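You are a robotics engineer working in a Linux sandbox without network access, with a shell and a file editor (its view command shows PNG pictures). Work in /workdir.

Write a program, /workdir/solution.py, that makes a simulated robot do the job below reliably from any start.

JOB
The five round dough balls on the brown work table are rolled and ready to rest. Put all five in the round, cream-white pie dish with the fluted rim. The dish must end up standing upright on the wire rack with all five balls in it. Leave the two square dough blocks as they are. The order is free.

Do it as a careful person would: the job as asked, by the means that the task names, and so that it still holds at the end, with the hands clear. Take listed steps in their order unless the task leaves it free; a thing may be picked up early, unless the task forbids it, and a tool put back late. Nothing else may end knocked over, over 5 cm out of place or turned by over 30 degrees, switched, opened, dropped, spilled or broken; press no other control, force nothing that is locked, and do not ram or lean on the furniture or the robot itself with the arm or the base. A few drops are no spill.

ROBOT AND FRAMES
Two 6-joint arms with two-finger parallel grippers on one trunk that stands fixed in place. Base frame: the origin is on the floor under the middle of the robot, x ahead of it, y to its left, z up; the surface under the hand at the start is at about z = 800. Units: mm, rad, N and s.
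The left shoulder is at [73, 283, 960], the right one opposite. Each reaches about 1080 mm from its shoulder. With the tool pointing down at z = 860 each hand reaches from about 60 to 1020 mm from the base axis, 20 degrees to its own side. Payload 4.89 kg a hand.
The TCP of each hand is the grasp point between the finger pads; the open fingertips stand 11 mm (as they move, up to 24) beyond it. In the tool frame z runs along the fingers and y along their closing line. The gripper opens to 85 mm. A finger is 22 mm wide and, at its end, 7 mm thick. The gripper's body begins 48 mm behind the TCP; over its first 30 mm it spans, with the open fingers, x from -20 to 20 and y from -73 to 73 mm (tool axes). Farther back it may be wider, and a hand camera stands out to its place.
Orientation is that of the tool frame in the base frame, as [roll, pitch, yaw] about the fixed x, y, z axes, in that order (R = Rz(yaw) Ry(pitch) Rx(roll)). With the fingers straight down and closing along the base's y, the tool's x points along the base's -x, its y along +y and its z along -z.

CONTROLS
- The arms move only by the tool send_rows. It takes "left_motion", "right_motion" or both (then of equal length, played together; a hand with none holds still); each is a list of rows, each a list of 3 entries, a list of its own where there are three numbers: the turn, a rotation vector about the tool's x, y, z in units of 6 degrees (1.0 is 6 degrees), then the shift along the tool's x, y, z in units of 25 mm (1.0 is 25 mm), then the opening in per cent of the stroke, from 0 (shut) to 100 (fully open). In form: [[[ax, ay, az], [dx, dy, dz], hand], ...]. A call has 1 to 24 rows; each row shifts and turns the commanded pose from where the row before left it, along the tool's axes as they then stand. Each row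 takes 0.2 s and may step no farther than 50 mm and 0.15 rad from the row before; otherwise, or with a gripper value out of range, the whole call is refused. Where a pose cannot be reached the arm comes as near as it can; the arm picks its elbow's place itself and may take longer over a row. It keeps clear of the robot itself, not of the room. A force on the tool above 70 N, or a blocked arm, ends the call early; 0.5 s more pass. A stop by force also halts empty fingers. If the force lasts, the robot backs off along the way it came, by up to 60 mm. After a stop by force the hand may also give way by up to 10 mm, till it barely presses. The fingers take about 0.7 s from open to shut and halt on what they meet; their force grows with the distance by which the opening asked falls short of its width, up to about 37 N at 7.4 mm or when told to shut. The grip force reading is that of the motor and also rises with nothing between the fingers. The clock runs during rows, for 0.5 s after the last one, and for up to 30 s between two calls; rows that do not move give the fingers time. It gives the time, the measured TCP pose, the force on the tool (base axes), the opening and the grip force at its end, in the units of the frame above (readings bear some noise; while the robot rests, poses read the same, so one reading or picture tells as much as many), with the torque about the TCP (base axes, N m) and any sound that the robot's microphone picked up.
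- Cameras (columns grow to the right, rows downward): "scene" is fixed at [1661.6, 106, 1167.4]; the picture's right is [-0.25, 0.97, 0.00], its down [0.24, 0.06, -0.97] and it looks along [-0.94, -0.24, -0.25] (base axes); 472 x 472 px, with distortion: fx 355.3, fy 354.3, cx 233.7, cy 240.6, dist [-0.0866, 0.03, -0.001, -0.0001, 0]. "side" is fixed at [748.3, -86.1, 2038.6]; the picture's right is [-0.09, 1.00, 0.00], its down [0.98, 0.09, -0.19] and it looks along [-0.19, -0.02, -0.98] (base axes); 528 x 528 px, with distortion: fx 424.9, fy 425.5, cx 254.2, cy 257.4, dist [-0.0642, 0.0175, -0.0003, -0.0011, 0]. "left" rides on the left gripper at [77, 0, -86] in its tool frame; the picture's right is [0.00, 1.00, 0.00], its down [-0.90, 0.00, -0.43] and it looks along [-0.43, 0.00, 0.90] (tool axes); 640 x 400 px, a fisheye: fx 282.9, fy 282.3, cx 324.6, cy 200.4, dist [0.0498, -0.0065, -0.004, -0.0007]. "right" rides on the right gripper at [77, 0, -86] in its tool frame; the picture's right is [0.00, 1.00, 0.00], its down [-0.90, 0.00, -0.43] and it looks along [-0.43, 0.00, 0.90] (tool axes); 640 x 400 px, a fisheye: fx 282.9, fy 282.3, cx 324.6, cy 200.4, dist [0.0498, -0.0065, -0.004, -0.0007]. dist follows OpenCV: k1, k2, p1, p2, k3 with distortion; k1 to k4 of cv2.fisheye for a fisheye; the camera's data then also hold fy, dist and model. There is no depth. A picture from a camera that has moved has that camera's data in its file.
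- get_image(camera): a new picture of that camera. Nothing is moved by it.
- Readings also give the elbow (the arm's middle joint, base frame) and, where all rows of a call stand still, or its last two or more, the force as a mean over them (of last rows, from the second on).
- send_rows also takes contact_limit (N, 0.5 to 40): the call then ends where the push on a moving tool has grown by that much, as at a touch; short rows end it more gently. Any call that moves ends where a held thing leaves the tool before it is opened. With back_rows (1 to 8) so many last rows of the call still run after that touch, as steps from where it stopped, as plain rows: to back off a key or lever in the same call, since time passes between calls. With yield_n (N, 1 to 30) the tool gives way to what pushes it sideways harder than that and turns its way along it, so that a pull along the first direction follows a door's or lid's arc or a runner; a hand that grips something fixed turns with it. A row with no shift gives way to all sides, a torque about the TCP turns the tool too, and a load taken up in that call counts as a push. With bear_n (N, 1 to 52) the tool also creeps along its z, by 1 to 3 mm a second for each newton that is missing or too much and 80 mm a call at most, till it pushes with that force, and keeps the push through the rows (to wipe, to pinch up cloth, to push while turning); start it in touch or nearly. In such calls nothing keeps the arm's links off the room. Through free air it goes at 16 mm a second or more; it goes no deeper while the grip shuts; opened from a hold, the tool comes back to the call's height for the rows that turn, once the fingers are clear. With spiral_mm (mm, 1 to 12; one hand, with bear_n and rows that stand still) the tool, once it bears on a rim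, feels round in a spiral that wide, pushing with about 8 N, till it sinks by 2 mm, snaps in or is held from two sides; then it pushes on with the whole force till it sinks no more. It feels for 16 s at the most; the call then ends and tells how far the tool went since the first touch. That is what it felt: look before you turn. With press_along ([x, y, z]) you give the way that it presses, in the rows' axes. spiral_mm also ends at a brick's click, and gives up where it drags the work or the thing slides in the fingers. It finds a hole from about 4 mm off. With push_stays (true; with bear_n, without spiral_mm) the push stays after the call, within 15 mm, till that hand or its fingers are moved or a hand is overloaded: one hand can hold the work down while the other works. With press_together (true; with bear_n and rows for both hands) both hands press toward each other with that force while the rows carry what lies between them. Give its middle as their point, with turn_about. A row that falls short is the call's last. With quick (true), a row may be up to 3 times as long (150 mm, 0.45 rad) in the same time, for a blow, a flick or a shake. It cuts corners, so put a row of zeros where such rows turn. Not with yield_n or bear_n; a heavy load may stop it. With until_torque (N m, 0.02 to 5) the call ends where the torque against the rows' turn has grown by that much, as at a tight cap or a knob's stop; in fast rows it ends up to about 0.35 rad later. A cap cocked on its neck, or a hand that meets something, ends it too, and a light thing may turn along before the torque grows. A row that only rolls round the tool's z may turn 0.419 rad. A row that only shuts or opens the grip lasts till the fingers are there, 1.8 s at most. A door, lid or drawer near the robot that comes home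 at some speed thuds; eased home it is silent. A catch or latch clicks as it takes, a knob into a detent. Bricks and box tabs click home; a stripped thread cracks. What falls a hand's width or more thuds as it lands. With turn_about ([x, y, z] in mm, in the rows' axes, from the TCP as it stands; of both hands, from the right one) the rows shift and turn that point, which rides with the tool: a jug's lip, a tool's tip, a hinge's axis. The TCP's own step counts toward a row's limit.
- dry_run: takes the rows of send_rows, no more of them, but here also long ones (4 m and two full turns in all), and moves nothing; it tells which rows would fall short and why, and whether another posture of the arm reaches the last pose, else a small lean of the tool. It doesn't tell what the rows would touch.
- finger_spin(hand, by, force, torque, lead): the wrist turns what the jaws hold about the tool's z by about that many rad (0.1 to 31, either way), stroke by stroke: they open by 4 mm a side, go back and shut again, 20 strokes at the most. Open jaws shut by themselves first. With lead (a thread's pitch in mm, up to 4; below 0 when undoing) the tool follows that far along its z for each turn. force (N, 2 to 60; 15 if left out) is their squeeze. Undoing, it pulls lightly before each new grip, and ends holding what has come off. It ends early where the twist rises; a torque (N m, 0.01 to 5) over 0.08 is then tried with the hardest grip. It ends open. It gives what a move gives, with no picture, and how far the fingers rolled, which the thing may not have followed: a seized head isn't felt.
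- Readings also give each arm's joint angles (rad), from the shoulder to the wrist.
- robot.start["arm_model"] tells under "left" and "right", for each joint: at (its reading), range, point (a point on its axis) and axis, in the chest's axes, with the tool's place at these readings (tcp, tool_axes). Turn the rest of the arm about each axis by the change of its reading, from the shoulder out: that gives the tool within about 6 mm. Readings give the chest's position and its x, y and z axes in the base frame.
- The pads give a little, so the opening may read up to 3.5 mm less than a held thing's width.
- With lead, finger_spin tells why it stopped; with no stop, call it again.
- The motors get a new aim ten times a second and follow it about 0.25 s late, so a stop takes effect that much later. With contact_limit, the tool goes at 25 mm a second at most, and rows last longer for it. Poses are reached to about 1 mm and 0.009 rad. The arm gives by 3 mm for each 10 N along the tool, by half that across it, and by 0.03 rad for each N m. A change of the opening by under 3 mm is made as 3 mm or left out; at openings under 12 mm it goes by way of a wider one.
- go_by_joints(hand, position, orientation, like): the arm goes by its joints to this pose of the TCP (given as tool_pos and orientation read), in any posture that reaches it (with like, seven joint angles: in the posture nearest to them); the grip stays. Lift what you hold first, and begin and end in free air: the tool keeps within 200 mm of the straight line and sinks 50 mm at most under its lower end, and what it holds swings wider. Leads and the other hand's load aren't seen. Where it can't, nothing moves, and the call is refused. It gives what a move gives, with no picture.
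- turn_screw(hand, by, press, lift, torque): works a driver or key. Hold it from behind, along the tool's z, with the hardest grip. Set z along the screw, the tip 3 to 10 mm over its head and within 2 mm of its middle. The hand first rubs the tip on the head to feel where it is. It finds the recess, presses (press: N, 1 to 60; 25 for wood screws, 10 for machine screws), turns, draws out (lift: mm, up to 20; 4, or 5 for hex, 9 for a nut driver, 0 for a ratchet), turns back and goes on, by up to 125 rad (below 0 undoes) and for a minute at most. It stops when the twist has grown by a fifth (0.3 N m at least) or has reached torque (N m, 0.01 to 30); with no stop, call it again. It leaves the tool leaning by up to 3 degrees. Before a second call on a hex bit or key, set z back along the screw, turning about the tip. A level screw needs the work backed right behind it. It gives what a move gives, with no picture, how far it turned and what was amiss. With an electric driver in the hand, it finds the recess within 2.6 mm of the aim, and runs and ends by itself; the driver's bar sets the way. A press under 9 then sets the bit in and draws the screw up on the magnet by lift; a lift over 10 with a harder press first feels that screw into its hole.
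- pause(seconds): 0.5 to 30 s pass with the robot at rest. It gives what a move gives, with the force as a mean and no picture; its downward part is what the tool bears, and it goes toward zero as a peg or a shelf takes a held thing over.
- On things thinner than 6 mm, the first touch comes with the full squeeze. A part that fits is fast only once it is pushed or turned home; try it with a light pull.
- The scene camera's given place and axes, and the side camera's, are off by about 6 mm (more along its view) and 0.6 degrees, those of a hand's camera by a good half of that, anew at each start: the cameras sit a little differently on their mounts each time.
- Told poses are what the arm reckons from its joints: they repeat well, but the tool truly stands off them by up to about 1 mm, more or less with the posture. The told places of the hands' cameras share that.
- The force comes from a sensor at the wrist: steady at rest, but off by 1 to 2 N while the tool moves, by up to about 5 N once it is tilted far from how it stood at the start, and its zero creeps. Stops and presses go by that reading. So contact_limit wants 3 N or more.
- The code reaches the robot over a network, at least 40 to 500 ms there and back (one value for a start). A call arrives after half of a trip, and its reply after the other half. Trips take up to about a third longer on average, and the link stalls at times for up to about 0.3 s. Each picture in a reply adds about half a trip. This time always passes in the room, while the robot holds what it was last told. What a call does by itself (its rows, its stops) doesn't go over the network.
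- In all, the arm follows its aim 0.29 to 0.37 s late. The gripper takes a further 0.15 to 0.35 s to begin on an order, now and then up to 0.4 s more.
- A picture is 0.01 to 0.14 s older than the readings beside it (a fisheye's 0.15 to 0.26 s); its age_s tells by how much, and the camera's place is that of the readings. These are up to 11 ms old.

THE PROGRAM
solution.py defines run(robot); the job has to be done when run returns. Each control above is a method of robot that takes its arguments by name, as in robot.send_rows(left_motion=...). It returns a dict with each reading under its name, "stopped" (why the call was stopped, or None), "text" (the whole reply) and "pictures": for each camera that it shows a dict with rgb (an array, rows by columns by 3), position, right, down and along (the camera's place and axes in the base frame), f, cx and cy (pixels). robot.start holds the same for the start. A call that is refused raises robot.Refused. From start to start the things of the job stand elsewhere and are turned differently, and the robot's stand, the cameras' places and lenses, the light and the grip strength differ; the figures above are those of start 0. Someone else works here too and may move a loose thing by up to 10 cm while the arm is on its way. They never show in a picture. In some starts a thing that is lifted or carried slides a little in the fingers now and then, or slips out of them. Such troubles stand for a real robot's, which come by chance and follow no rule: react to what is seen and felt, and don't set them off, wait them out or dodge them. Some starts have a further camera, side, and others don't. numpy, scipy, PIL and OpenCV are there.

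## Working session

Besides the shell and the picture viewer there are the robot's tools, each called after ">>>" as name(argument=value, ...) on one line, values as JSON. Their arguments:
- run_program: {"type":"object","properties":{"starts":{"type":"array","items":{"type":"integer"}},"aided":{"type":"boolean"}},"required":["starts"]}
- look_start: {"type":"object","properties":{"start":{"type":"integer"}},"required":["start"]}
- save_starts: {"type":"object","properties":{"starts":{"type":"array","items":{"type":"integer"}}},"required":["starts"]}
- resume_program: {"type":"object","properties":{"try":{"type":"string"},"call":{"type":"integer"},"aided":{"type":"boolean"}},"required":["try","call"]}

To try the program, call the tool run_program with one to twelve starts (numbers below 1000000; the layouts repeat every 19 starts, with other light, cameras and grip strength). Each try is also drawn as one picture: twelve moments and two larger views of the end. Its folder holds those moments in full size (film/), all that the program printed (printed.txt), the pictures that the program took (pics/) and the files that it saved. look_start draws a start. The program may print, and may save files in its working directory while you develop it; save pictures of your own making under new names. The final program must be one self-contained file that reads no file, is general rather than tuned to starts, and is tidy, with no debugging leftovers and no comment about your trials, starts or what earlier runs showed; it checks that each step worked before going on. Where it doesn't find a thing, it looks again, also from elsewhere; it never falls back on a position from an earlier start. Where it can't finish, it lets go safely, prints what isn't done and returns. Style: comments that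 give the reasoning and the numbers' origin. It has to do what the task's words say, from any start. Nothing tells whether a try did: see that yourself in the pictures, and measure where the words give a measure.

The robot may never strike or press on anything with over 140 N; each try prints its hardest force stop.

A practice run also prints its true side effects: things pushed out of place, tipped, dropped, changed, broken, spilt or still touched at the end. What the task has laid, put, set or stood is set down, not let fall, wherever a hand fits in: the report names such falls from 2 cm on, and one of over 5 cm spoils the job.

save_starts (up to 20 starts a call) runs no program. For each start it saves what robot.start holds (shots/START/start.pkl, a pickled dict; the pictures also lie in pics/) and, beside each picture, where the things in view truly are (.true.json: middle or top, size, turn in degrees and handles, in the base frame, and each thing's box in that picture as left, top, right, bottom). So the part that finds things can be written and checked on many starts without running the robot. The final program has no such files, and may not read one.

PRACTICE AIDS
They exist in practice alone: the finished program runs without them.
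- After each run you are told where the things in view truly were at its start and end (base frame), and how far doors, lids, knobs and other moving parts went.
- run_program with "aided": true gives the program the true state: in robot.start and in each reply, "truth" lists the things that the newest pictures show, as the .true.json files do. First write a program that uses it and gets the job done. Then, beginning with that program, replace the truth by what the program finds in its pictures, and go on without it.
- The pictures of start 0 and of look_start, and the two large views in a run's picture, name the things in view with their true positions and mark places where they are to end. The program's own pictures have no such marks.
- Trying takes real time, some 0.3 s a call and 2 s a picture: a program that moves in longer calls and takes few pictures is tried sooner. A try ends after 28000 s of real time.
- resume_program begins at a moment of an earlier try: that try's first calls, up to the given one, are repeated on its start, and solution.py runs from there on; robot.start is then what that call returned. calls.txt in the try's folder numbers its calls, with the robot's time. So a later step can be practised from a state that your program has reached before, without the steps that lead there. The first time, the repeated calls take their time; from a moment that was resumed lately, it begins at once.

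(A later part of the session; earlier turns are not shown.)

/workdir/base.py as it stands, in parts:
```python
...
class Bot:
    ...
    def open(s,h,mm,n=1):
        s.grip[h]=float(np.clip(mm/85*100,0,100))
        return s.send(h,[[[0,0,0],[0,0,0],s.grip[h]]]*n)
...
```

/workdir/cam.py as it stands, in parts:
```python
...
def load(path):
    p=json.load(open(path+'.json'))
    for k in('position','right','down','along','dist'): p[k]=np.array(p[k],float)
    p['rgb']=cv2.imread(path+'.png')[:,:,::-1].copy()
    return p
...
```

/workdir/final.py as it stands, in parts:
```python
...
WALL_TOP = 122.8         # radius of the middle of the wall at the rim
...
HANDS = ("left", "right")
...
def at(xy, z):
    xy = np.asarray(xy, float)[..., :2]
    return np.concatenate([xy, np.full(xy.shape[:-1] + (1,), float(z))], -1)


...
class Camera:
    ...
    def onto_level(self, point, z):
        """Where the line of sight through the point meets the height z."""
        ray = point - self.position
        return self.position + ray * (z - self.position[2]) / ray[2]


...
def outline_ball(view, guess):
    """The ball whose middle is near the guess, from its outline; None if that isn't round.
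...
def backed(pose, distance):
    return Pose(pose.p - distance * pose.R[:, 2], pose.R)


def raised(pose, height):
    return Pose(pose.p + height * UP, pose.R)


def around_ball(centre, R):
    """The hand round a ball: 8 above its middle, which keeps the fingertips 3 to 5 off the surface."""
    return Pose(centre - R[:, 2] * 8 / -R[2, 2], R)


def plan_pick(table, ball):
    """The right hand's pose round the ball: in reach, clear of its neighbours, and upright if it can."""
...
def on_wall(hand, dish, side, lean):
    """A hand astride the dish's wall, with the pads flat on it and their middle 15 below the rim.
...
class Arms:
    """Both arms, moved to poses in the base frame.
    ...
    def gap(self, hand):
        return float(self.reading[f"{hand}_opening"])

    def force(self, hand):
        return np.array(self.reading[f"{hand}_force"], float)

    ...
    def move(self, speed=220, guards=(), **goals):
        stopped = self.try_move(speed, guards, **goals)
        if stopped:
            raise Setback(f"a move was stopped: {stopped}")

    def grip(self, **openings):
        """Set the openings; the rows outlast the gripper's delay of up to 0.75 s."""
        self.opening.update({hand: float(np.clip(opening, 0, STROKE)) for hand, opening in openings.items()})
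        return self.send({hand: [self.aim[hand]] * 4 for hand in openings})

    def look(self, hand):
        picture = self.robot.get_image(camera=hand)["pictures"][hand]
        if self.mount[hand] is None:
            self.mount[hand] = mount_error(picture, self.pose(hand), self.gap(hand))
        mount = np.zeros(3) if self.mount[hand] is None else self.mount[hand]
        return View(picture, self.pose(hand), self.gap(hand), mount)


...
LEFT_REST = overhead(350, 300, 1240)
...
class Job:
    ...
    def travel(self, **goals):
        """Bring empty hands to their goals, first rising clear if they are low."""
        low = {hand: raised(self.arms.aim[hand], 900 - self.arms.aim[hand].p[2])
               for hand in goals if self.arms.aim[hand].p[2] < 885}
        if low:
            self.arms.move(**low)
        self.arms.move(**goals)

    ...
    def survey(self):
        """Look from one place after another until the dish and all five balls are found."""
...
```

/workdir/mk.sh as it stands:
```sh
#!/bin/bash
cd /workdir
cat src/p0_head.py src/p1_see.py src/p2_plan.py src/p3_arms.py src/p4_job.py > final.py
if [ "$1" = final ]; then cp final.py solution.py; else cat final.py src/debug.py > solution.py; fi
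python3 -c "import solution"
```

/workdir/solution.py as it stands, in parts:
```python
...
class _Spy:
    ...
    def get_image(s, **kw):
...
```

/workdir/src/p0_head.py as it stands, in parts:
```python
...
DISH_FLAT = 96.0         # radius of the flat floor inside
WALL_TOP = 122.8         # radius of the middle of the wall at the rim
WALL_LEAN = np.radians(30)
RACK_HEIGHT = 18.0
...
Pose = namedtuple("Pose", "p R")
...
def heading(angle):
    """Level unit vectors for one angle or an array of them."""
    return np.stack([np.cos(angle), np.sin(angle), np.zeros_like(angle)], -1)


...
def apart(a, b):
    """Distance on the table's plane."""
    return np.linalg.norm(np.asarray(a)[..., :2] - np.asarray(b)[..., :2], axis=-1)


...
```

View /workdir/runs/006_start0/film.png

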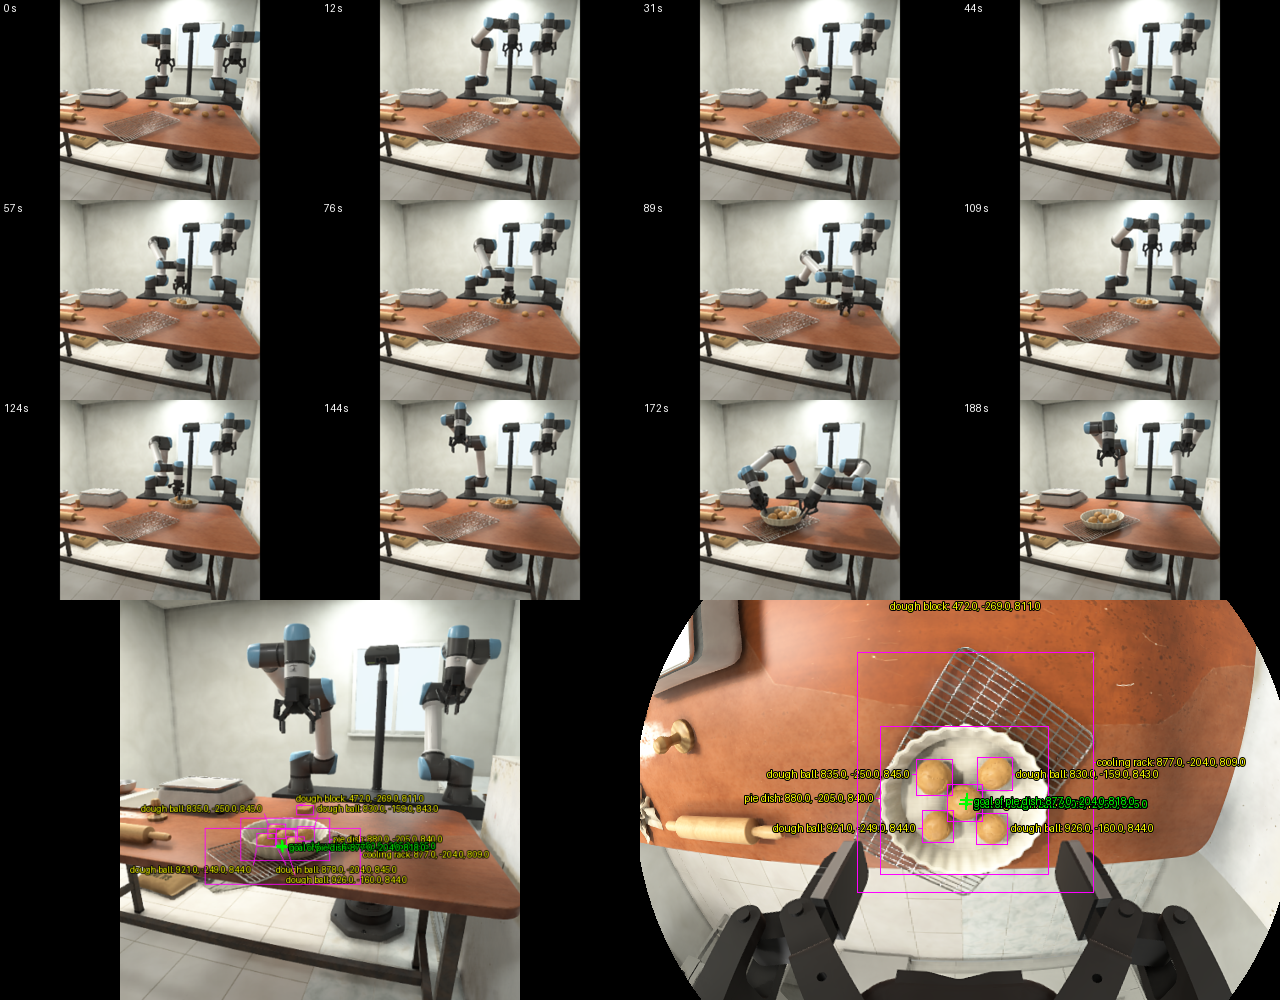

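```bash
cd /workdir && grep -v "truth" runs/006_start0/printed.txt | cut -c1-210 | (head -32; echo ...; grep -E "close|held|dish|plan|seen|\[(8[5-9]|9[0-3])\]")
```

```text
   [1] t=3.4 L n9 p(350.3 300.2 1240.0) F(0.1 -0.4 0.1) T(0.09 0.00 -0.02) o85.1 g0.1 
   [2] t=5.9 R n9 p(690.3 -290.4 1240.3) F(0.0 0.4 -0.4) T(-0.05 0.00 -0.02) o85.1 g0.0 
   [3] pic right aim err [ 0.3 -0.4  0.3] 0.0039
   [4] t=8.0 R n5 p(800.5 -239.3 1200.4) F(-0.4 0.5 -0.8) T(-0.05 -0.09 0.00) o85.1 g0.1 
   [5] pic right aim err [0.5 0.7 0.4] 0.0038
   [6] t=12.2 R n16 p(450.4 40.3 1219.2) F(0.5 -0.1 -0.1) T(0.02 0.08 0.00) o85.1 g0.1 
   [7] pic right aim err [ 0.4  0.3 -0.8] 0.0023
   [8] t=15.6 R n12 p(589.1 30.7 906.3) F(0.3 0.0 0.2) T(0.01 0.04 0.02) o75.2 g0.0 
   [9] pic right aim err [ 0.5  0.2 -0.7] 0.0051
   [10] t=18.0 R n7 p(595.7 30.9 827.1) F(0.0 0.1 0.0) T(-0.03 0.00 0.01) o75.2 g0.1 
   [11] pic right aim err [0.7 0.7 0.1] 0.006
close [-0.6 -0.1 -0.4] 28.7 57.6 28.8 57.8
   [12] t=24.4 R n4 p(595.7 30.9 827.2) F(-0.1 0.2 0.0) T(-0.04 0.00 0.01) o51.3 g0.4 
   [13] t=26.2 R n5 p(595.8 31.2 881.9) F(0.0 -0.3 -1.2) T(0.05 0.01 -0.01) o51.3 g0.2 
   [14] pic right aim err [ 0.8  1.  -0.1] 0.006
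held (array([3.2, 0.7, 2.5]), np.float64(27.6))
   [15] t=29.3 R n11 p(374.0 -13.9 881.8) F(0.4 0.4 -0.9) T(-0.05 0.06 0.00) o51.3 g0.2 
   [16] pic right aim err [ 0.5 -0.1 -0.2] 0.0055
held (array([4.4, 1.7, 3.5]), np.float64(26.4))
dish [ 0.7 -1.4  0. ]
   [17] t=31.4 R n6 p(374.1 -13.7 835.9) F(0.2 0.3 1.2) T(-0.03 0.03 0.01) o51.3 g0.6 
   [18] t=33.3 R n4 p(374.3 -13.7 835.0) F(-0.1 0.2 0.2) T(-0.03 -0.01 0.02) o64.5 g0.1 
   [19] t=35.0 R n5 p(374.0 -13.8 904.8) F(0.0 0.1 -0.4) T(-0.01 0.00 0.00) o64.5 g0.1 
   [20] t=38.1 R n12 p(449.8 39.9 1220.0) F(-0.1 0.1 -0.8) T(-0.01 0.00 0.00) o85.1 g0.0 
   [21] pic right aim err [-0.2 -0.1  0. ] 0.0049
   [22] t=41.9 R n13 p(596.3 -46.6 906.7) F(0.1 0.3 -0.2) T(-0.05 -0.01 0.01) o72.4 g0.1 
   [23] pic right aim err [ 0.5  0.1 -0.3] 0.003
   [24] t=44.2 R n7 p(600.9 -46.4 827.1) F(0.1 0.3 -0.2) T(-0.04 0.01 0.01) o72.4 g0.1 
   [25] pic right aim err [0.7 0.7 0.1] 0.003
close [-0.5 -0.3 -0.4] 27.9 56.4 28.1 56.4
   [26] t=46.3 R n4 p(600.9 -46.4 827.3) F(0.1 0.3 0.1) T(-0.03 0.00 0.02) o49.5 g0.6 
   [27] t=48.0 R n5 p(600.7 -46.3 881.9) F(-0.1 0.1 -1.3) T(-0.01 0.00 0.01) o49.3 g0.2 
...
```

```bash
cd /workdir && grep -v "truth" runs/006_start0/printed.txt | cut -c1-210 | grep -E "close|held|dish|plan|seen|\[(8[5-9]|9[0-3])\]"; ls runs/006_start0 | tr '\n' ' '
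cat > sheet.py <<'E'
import sys,pickle,glob,cv2,numpy as np
run=sys.argv[1]; ims=[]
for n in sys.argv[2:]:
    f=glob.glob(f'runs/{run}/view{int(n):03d}_*.pkl')[0]; d=pickle.load(open(f,'rb'))
    im=d['picture']['rgb'][:,:,::-1].copy(); cv2.putText(im,n,(5,25),0,.8,(0,255,0),2); ims.append(im)
c=3 if len(ims)>4 else 2
while len(ims)%c: ims.append(ims[0]*0)
cv2.imwrite('v/a.png',np.vstack([np.hstack(ims[i:i+c]) for i in range(0,len(ims),c)]))
E
python3 sheet.py 006_start0 3 5 7 9 11 14 16 72 88 89 96 97
```

```text
close [-0.6 -0.1 -0.4] 28.7 57.6 28.8 57.8
held (array([3.2, 0.7, 2.5]), np.float64(27.6))
held (array([4.4, 1.7, 3.5]), np.float64(26.4))
dish [ 0.7 -1.4  0. ]
close [-0.5 -0.3 -0.4] 27.9 56.4 28.1 56.4
held (array([ 3.4, -0.5,  2.6]), np.float64(27.0))
held None
dish [0.7 0.1 0. ]
close [-0.3 -1.7 -1.3] 25.6 52.0 26.2 51.4
held (array([ 2.8, -0.4,  2.2]), np.float64(24.8))
held (array([2.1, 0.1, 1.7]), np.float64(25.1))
dish [1.7 0.3 0. ]
close [-1.4 -0.9 -1.3] 24.9 49.7 25.8 49.8
held None
held None
dish [1.9 1.6 0. ]
close [-0.6 -1.2 -1. ] 25.3 50.4 26.4 51.5
held (array([ 2.4, -0.6,  1.9]), np.float64(25.2))
held (array([1.7, 1.4, 1.4]), np.float64(24.5))
dish [ 1.5 -1.4  0. ]
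   [85] pic right aim err [-0.4  0.5 -0.1] 0.0038
plan {'left': 10, 'right': 10} 51 [ 875. -206.  818.] [85. 90.]
   [86] t=151.3 L n18 p(371.7 138.3 959.2) F(1.2 1.9 -1.0) T(-0.25 0.19 -0.07) o26.4 g0.0 R n18 p(345.1 -167.2 957.4) F(-0.5 0.4 0.5) T(-0.07 -0.07 -0.06) o26.4 g0.1 
   [87] t=152.6 L n3 p(372.3 138.4 899.0) F(1.3 2.1 -0.9) T(-0.28 0.18 -0.04) o26.4 g0.0 R n3 p(345.4 -167.6 897.9) F(-0.8 0.0 1.0) T(-0.06 -0.10 -0.06) o26.4 g0.1 
   [88] pic left aim err [ 0.2 -0.4  0.5] 0.0055
   [89] pic right aim err [ 0.1 -0.1 -0.6] 0.0027
seen [372.1597964  -15.52240021 800.        ] {'left': None, 'right': array([373.48515868, -14.41708494, 800.        ])}
   [90] t=154.0 L n2 p(376.3 123.4 873.6) F(1.4 1.8 -0.9) T(-0.25 0.21 -0.06) o26.4 g0.1 R n2 p(353.2 -152.0 872.2) F(-0.9 0.1 0.9) T(-0.04 -0.12 -0.08) o26.4 g0.0 
   [91] t=156.8 L n9 p(381.0 103.2 839.4) F(0.7 1.8 -0.6) T(-0.22 0.12 -0.03) o26.4 g0.0 R n9 p(362.0 -132.7 838.2) F(-1.1 0.3 0.4) T(-0.04 -0.16 -0.10) o26.4 g0.0 
   [92] t=158.9 L n4 p(381.2 106.3 836.8) F(0.7 12.1 -0.5) T(0.71 0.41 0.20) o7.3 g36.6 R n4 p(361.7 -135.6 837.3) F(-1.1 -9.5 0.4) T(-0.73 0.29 -0.62) o6.4 g36.7 
   [93] t=161.7 L n10 p(381.8 106.1 875.9) F(0.7 11.7 -9.5) T(0.78 0.09 0.32) o7.3 g36.7 R n10 p(362.2 -136.0 875.8) F(-0.9 -9.4 -5.3) T(-0.73 -0.07 -0.66) o6.4 g36.8 
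calls.txt film film.png pics printed.txt solution.py view003_right.pkl view005_right.pkl view007_right.pkl view009_right.pkl view011_right.pkl view014_right.pkl view016_right.pkl view021_right.pkl view023_right.pkl view025_right.pkl view028_right.pkl view030_right.pkl view035_right.pkl view037_right.pkl view039_right.pkl view042_right.pkl view044_right.pkl view049_right.pkl view051_right.pkl view053_right.pkl view056_right.pkl view058_right.pkl view063_right.pkl view065_right.pkl view067_right.pkl view070_right.pkl view072_right.pkl view077_right.pkl view079_right.pkl view081_right.pkl view083_right.pkl view085_right.pkl view088_left.pkl view089_right.pkl view096_left.pkl view097_right.pkl view104_right.pkl 
```

View /workdir/v/a.png

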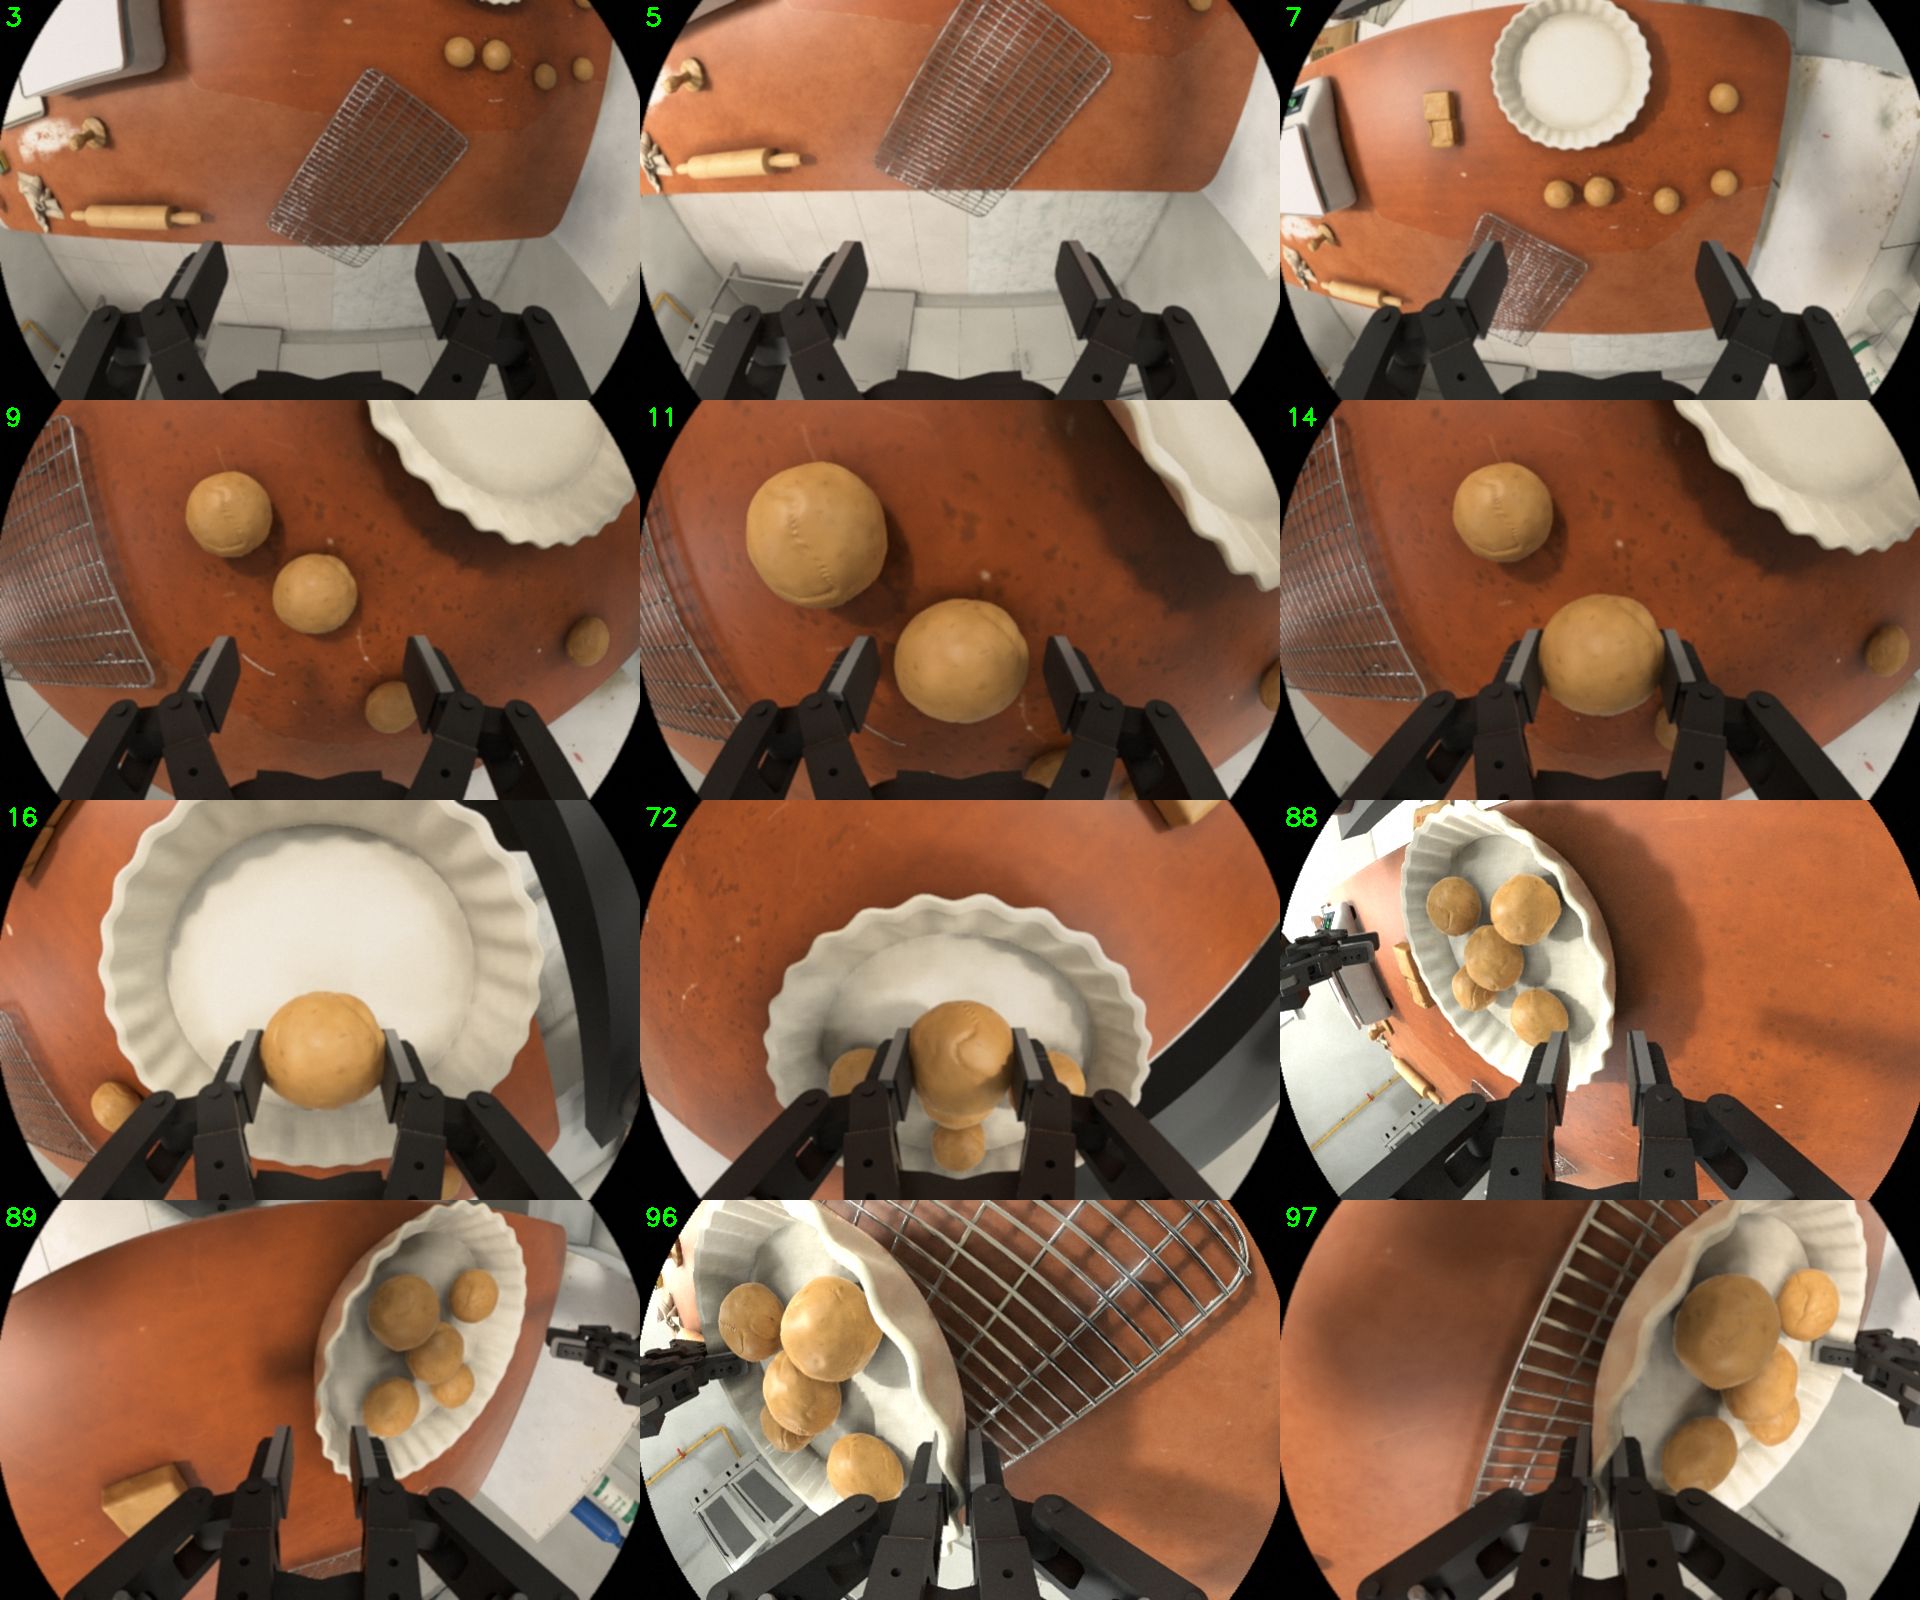

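```bash
cd /workdir && grep -A2 -E "\[(10|12|13|15|17|18|26|27|29)\]" runs/006_start0/printed.txt | cut -c1-150 | grep -v "pic\|close\|--"
cat > exp2.py <<'E'

def run(robot):
    global WALL_LEAN, WALL_TOP
    arms=Arms(robot)
    def dish():
        r=robot.get_image(camera='scene'); t=[t for t in r['truth'] if t['name']=='pie dish' and 'centre' in t][0]
        return at(t['centre'],800)
    first=True
    for lean,top,side,beta in ((30,123,85,10),(26,124,85,10),(22,124,85,10),(22,124,91,10),(26,126,91,10),(19,123,97,10),(24,125,97,25)):
        WALL_LEAN=np.radians(lean); WALL_TOP=top; d=dish()
        poses={h:on_wall(h,d,np.radians(side),np.radians(beta)) for h in HANDS}
        arms.opening.update(left=26,right=26)
        if first: arms.move(**{h:raised(backed(p,50),60) for h,p in poses.items()}); first=False
        arms.move(**{h:backed(p,50) for h,p in poses.items()})
        d=dish(); poses={h:on_wall(h,d,np.radians(side),np.radians(beta)) for h in HANDS}
        arms.move(**{h:backed(p,45) for h,p in poses.items()})
        arms.move(speed=60,**poses); r0=arms.reading
        arms.grip(left=0,right=0); r1=arms.reading
        out=[]
        for h in HANDS:
            R=poses[h].R
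            out+=[h,'F',np.round((np.array(r1[h+'_force'])-r0[h+'_force'])@R,1),'T',np.round((np.array(r1[h+'_wrist_torque'])-r0[h+'_wrist_torque'])@R,2),r1[h+'_opening']]
        print(lean,top,side,beta,*out,r1['left_grasp_force'])
        arms.grip(left=26,right=26)
        arms.move(**{h:backed(p,50) for h,p in poses.items()})
E
cat final.py exp2.py > solution.py
```

```text
   [10] t=18.0 R n7 p(595.7 30.9 827.1) F(0.0 0.1 0.0) T(-0.03 0.00 0.01) o75.2 g0.1 
   [12] t=24.4 R n4 p(595.7 30.9 827.2) F(-0.1 0.2 0.0) T(-0.04 0.00 0.01) o51.3 g0.4 
   [13] t=26.2 R n5 p(595.8 31.2 881.9) F(0.0 -0.3 -1.2) T(0.05 0.01 -0.01) o51.3 g0.2 
      truth dough ball [597.0, 33.0, 871.0] None None
   [15] t=29.3 R n11 p(374.0 -13.9 881.8) F(0.4 0.4 -0.9) T(-0.05 0.06 0.00) o51.3 g0.2 
      truth dough ball [375.0, -12.0, 868.0] None None
   [17] t=31.4 R n6 p(374.1 -13.7 835.9) F(0.2 0.3 1.2) T(-0.03 0.03 0.01) o51.3 g0.6 
      truth dough ball [375.0, -12.0, 827.0] None None
   [18] t=33.3 R n4 p(374.3 -13.7 835.0) F(-0.1 0.2 0.2) T(-0.03 -0.01 0.02) o64.5 g0.1 
   [19] t=35.0 R n5 p(374.0 -13.8 904.8) F(0.0 0.1 -0.4) T(-0.01 0.00 0.00) o64.5 g0.1 
   [20] t=38.1 R n12 p(449.8 39.9 1220.0) F(-0.1 0.1 -0.8) T(-0.01 0.00 0.00) o85.1 g0.0 
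   [26] t=46.3 R n4 p(600.9 -46.4 827.3) F(0.1 0.3 0.1) T(-0.03 0.00 0.02) o49.5 g0.6 
   [27] t=48.0 R n5 p(600.7 -46.3 881.9) F(-0.1 0.1 -1.3) T(-0.01 0.00 0.01) o49.3 g0.2 
      truth dough ball [602.0, -45.0, 871.0] None None
   [29] t=51.5 R n13 p(326.4 -55.9 880.9) F(0.6 0.4 -1.1) T(-0.04 0.08 0.01) o49.3 g0.5 
      truth dough ball [328.0, -55.0, 868.0] None None
```

>>> run_program(starts=[0,1], aided=true)

```text
start 0: the program ran to its end; ended at 74 s after 57 calls; force stops 0; side effects: none; picture: runs/007_start0/film.png
truly, at the start (base frame, mm): dough ball middle [603.0, -45.0, 820.0]; pie dish top [377.0, -13.0, 807.0], turned -72.0 degrees; dough ball middle [597.0, 33.0, 820.0]; dough ball middle [616.0, 165.0, 818.0]; dough ball middle [577.0, 279.0, 819.0]; dough ball middle [413.0, 254.0, 819.0]; pie dish middle [377.0, -13.0, 822.0], turned -72.0 degrees; rack top [877.0, -204.0, 818.0], turned 148.0 degrees; clear bottle middle [710.0, 570.0, 1164.0], turned -90.0 degrees; dough block middle [472.0, -269.0, 811.0]; dough block middle [418.0, -272.0, 811.0]; baking powder bottle middle [835.0, 575.0, 1169.0], turned 0.0 degrees; steel dough pan middle [490.0, 735.0, 1085.0], turned -88.0 degrees; cooling rack middle [877.0, -204.0, 809.0], turned 148.0 degrees
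truly, at the end (base frame, mm): dough ball middle [603.0, -45.0, 820.0]; pie dish top [376.0, -10.0, 807.0], turned -74.0 degrees; dough ball middle [597.0, 33.0, 820.0]; dough ball middle [616.0, 165.0, 818.0]; dough ball middle [577.0, 279.0, 819.0]; dough ball middle [413.0, 254.0, 819.0]; pie dish middle [376.0, -10.0, 822.0], turned -74.0 degrees; rack top [877.0, -204.0, 818.0], turned 148.0 degrees; dough block middle [418.0, -272.0, 811.0]; dough block middle [472.0, -269.0, 811.0]
30 123 85 10 left F [ 0.2  8.6 -4.6] T [-0.45  0.06  0.42] 6.4 right F [-2.2 -8.  -4.5] T [ 0.42  0.16 -0.09] 6.8 36.8
26 124 85 10 left F [ 1.3  3.3 -1.5] T [ 0.24 -0.02  0.67] 5.9 right F [-1.4 -3.7 -1.6] T [-0.23  0.03 -0.19] 6.8 37.2
22 124 85 10 left F [ 1.5  1.6 -0.5] T [ 1.02 -0.13  0.58] 7.9 right F [-2.  -1.4  0.1] T [-0.93  0.14 -0.1 ] 8.4 35.7
22 124 91 10 left F [-2.2  1.3  0.2] T [ 0.96 -0.24 -0.68] 7.9 right F [ 4.2 -1.3 -1.3] T [-1.02 -0.14 -0.45] 8.8 36.5
26 126 91 10 left F [-3.2 -2.8  1.5] T [ 0.23  0.22 -0.51] 6.4 right F [4.  2.8 0.3] T [-0.39  0.5  -0.76] 6.8 37.2
19 123 97 10 left F [-2.7 -3.9  2.1] T [ 0.97 -0.2  -0.47] 6.8 right F [1.7 4.7 1.7] T [-1.    0.08  0.01] 7.7 36.5
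24 125 97 25 left F [ 0.5 -4.9  1.9] T [ 0.38 -0.33 -0.44] 5.5 right F [ 0.1  5.1 -0.4] T [-0.31 -0.3   0.3 ] 5.5 36.1

start 1: the program ran to its end; ended at 77 s after 57 calls; force stops 0; side effects: none; picture: runs/007_start1/film.png
truly, at the start (base frame, mm): dough ball middle [653.0, -45.0, 820.0]; pie dish top [423.0, -62.0, 807.0], turned -104.0 degrees; dough ball middle [647.0, 33.0, 820.0]; dough ball middle [666.0, 165.0, 818.0]; dough ball middle [627.0, 279.0, 819.0]; dough ball middle [463.0, 254.0, 819.0]; pie dish middle [423.0, -62.0, 822.0], turned -104.0 degrees; rack top [834.0, -277.0, 818.0], turned -174.0 degrees; dough block middle [522.0, -269.0, 811.0]; clear bottle middle [760.0, 570.0, 1164.0], turned -90.0 degrees; dough block middle [468.0, -272.0, 811.0]; lid middle [760.0, 570.0, 1263.0], turned -90.0 degrees; cooling rack middle [834.0, -277.0, 809.0], turned -174.0 degrees; baking powder bottle middle [885.0, 575.0, 1169.0], turned 0.0 degrees; glossy yellow dough middle [609.0, 735.0, 1088.0]; steel dough pan middle [540.0, 735.0, 1085.0], turned -88.0 degrees
truly, at the end (base frame, mm): dough ball middle [653.0, -45.0, 820.0]; pie dish top [422.0, -64.0, 807.0], turned -101.0 degrees; dough ball middle [647.0, 33.0, 820.0]; dough ball middle [666.0, 165.0, 818.0]; dough ball middle [627.0, 279.0, 819.0]; dough ball middle [463.0, 254.0, 819.0]; pie dish middle [422.0, -64.0, 822.0], turned -101.0 degrees; rack top [834.0, -277.0, 818.0], turned -174.0 degrees; dough block middle [468.0, -272.0, 811.0]; dough block middle [522.0, -269.0, 811.0]; cooling rack middle [834.0, -277.0, 809.0], turned -174.0 degrees
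30 123 85 10 left F [ 0.2  2.8 -2.1] T [-0.9   0.06  0.4 ] 5.9 right F [-0.9 -3.3 -1.1] T [ 0.99  0.13 -0.03] 5.9 37.3
26 124 85 10 left F [-1.1 -1.3  1.3] T [-0.12 -0.29 -0.29] 5.6 right F [ 0.1  2.7 -0.6] T [ 0.01  0.19 -0.26] 5.6 36.8
22 124 85 10 left F [ 1.7 -5.1  1.2] T [ 0.86 -0.56 -0.25] 5.9 right F [ 0.4  4.5 -1.1] T [-0.69 -0.44  0.31] 5.9 36.9
22 124 91 10 left F [ 3.8 -3.4  1.2] T [ 1.07 -0.02  0.72] 7.6 right F [-4.9  3.   0.8] T [-0.81  0.02  0.7 ] 6.7 37.6
26 126 91 10 left F [ 2.9 -4.5 -0.3] T [-0.52  0.38  0.35] 5.9 right F [-2.5  5.7  2.7] T [ 0.06 -0.62  0.88] 5.9 36.9
19 123 97 10 left F [ 4.   1.1 -0.5] T [ 0.98 -0.3   0.37] 8.1 right F [-3.2 -2.7 -0. ] T [-1.17 -0.21  0.64] 10.1 37.5
24 125 97 25 left F [-3.1 -6.9 -1.1] T [-1.2   0.56 -0.15] 7.6 right F [-0.5  2.4  1.1] T [ 0.62 -0.21  0.07] 6.7 37.2
```

```bash
cd /workdir && sed -i 's/^WALL_TOP = 122.8 /WALL_TOP = 124.5 /; s/^WALL_LEAN = np.radians(30)/WALL_LEAN = np.radians(27)/' src/p0_head.py && ./mk.sh && cat > exp3.py <<'E'

def run(robot):
    job=Job(robot); arms=job.arms; table=job.table
    job.travel(left=LEFT_REST); job.survey()
    def truth(p):
        r=robot.get_image(camera='right'); T=[t for t in r['truth'] if t['name']=='dough ball']
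        t=min(T,key=lambda t:apart(t['centre'],p)); return t
    balls=sorted(table.balls,key=lambda b:b.centre[1])
    for ball,sq in zip(balls,(10,13,9,16,12)):
        lean,pose=plan_pick(table,ball); arms.opening['right']=76
        job.travel(right=backed(pose,80)); v=arms.look('right'); b=outline_ball(v,ball.centre); c=v.onto_level(b.centre,819)
        t=truth(c); C=np.array(t['corners']); y=pose.R[:,1]
        print('ball',t['centre'],'top',t['top_z'],'w',round(np.ptp(C@y),1),'seen',round(b.width,1),'squeeze',sq,'lean',round(lean,2))
        pose=around_ball(c,pose.R); arms.move(right=pose,speed=90); arms.grip(right=b.width-sq)
        print('  open',arms.gap('right'),arms.reading['right_grasp_force'],arms.force('right'),truth(c)['centre'])
        arms.move(right=raised(pose,25),speed=100); out=[truth(c)['centre'][2]-25]
        for k in range(3):
            arms.move(right=Pose(pose.p+[0,0,25]-60*(k%2==0)*heading(np.array(0.6)),pose.R),speed=40); out.append(truth(c)['centre'][2]-25)
        arms.move(right=raised(pose,25)); out.append(truth(c)['centre'][2]-25)
        print('  z',out,arms.reading['right_grasp_force'],arms.reading['clock'])
        arms.move(right=raised(pose,t['centre'][2]-out[-1]),speed=60); arms.grip(right=b.width+6); arms.move(right=backed(pose,80))
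        v=arms.look('right'); b2=outline_ball(v,c); t=truth(c); C=np.array(t['corners'])
        print('  after',t['centre'],'top',t['top_z'],'w',round(np.ptp(C@y),1),'seen',b2 and round(b2.width,1))
    job.survey()
E
cat final.py exp3.py > solution.py
```

```text
(no output)
```

>>> run_program(starts=[0], aided=true)

```text
start 0: the program crashed; ended at 147 s after 120 calls; force stops 0; side effects: none; picture: runs/008_start0/film.png
truly, at the start (base frame, mm): dough ball middle [603.0, -45.0, 820.0]; pie dish top [377.0, -13.0, 807.0], turned -72.0 degrees; dough ball middle [597.0, 33.0, 820.0]; dough ball middle [616.0, 165.0, 818.0]; dough ball middle [577.0, 279.0, 819.0]; dough ball middle [413.0, 254.0, 819.0]; pie dish middle [377.0, -13.0, 822.0], turned -72.0 degrees; rack top [877.0, -204.0, 818.0], turned 148.0 degrees; clear bottle middle [710.0, 570.0, 1164.0], turned -90.0 degrees; dough block middle [472.0, -269.0, 811.0]; dough block middle [418.0, -272.0, 811.0]; baking powder bottle middle [835.0, 575.0, 1169.0], turned 0.0 degrees; steel dough pan middle [490.0, 735.0, 1085.0], turned -88.0 degrees; cooling rack middle [877.0, -204.0, 809.0], turned 148.0 degrees
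truly, at the end (base frame, mm): dough ball middle [601.0, -46.0, 821.0]; pie dish top [377.0, -13.0, 807.0], turned -72.0 degrees; dough ball middle [597.0, 34.0, 821.0]; dough ball middle [615.0, 165.0, 818.0]; dough ball middle [577.0, 278.0, 819.0]; dough ball middle [413.0, 254.0, 820.0]; pie dish middle [377.0, -13.0, 822.0], turned -72.0 degrees; rack top [877.0, -204.0, 818.0], turned 148.0 degrees; white thread middle [686.0, 58.0, 801.0]; cooling rack middle [877.0, -204.0, 809.0], turned 148.0 degrees
ball [603.0, -45.0, 820.0] top 840.0 w 51.6 seen 56.4 squeeze 10 lean 0.0
  open 46.4 0.8 [ 0.  -0.5  0.3] [602.0, -44.0, 820.0]
  z [817.0, 815.0, 814.0, 812.0, 812.0] 0.2 26.6
  after [601.0, -46.0, 821.0] top 841.0 w 42.4 seen 53.8
ball [597.0, 33.0, 820.0] top 841.0 w 44.6 seen 57.1 squeeze 13 lean 0.0
  open 44.9 0.6 [0.4 0.  0.4] [596.0, 33.0, 821.0]
  z [819.0, 816.0, 815.0, 814.0, 814.0] 0.1 49.8
  after [597.0, 34.0, 821.0] top 843.0 w 41.6 seen 51.7
ball [616.0, 165.0, 818.0] top 837.0 w 39.9 seen 49.4 squeeze 9 lean 0.0
  open 40.7 0.5 [0.1 0.2 0.7] [616.0, 165.0, 818.0]
  z [816.0, 815.0, 814.0, 815.0, 815.0] 0.8 73.6
  after [615.0, 165.0, 818.0] top 838.0 w 35.7 seen None
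ball [413.0, 254.0, 819.0] top 838.0 w 50.0 seen 51.0 squeeze 16 lean 0.0
  open 32.3 2.5 [0.2 0.2 0.6] [412.0, 254.0, 820.0]
  z [818.0, 818.0, 817.0, 818.0, 818.0] 1.2 98.3
  after [413.0, 254.0, 820.0] top 840.0 w 33.5 seen None
ball [577.0, 279.0, 819.0] top 838.0 w 49.6 seen 51.2 squeeze 12 lean 0.0
  open 39.6 1.1 [0.3 0.2 0.7] [577.0, 279.0, 819.0]
  z [818.0, 817.0, 817.0, 817.0, 816.0] 0.5 122.8
  after [577.0, 278.0, 819.0] top 839.0 w 28.4 seen None
Traceback (most recent call last):
  File "solution.py", line 808, in run
    job.survey()
    ~~~~~~~~~~^^
  File "solution.py", line 655, in survey
    raise Setback(f"only {len(table.balls)} balls are to be seen" if table.dish is not None
<run_path>.Setback: only 4 balls are to be seen
```

```bash
cd /workdir && ls runs/008_start0/pics | grep png | tr '\n' ' '; python3 - <<'E'
import glob,cv2,numpy as np
F=sorted(glob.glob('runs/008_start0/pics/*right.png'))
print(len(F))
ims=[]
k=len(F)-6-45
for b in range(5):
    row=[]
    for j in (0,2,3,7,8):
        im=cv2.imread(F[k+b*9+j]); y=130 if j in(0,8) else 170
        row.append(cv2.resize(im[y:y+170,235:405],None,fx=1.7,fy=1.7))
    ims.append(np.hstack(row))
cv2.imwrite('v/a.png',np.vstack(ims))
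E
```

```text
000_left.png 000_right.png 000_scene.png 000_side.png 004_right.png 006_right.png 007_right.png 011_right.png 013_right.png 016_right.png 018_right.png 021_right.png 023_right.png 028_right.png 029_right.png 031_right.png 032_right.png 036_right.png 038_right.png 040_right.png 043_right.png 045_right.png 047_right.png 052_right.png 053_right.png 056_right.png 057_right.png 060_right.png 063_right.png 065_right.png 068_right.png 070_right.png 072_right.png 077_right.png 078_right.png 081_right.png 082_right.png 085_right.png 088_right.png 090_right.png 093_right.png 095_right.png 097_right.png 102_right.png 103_right.png 106_right.png 107_right.png 110_right.png 113_right.png 115_right.png 118_right.png 120_right.png 122_right.png 127_right.png 128_right.png 130_right.png 133_right.png 135_right.png 137_right.png 140_right.png 142_right.png 58
```

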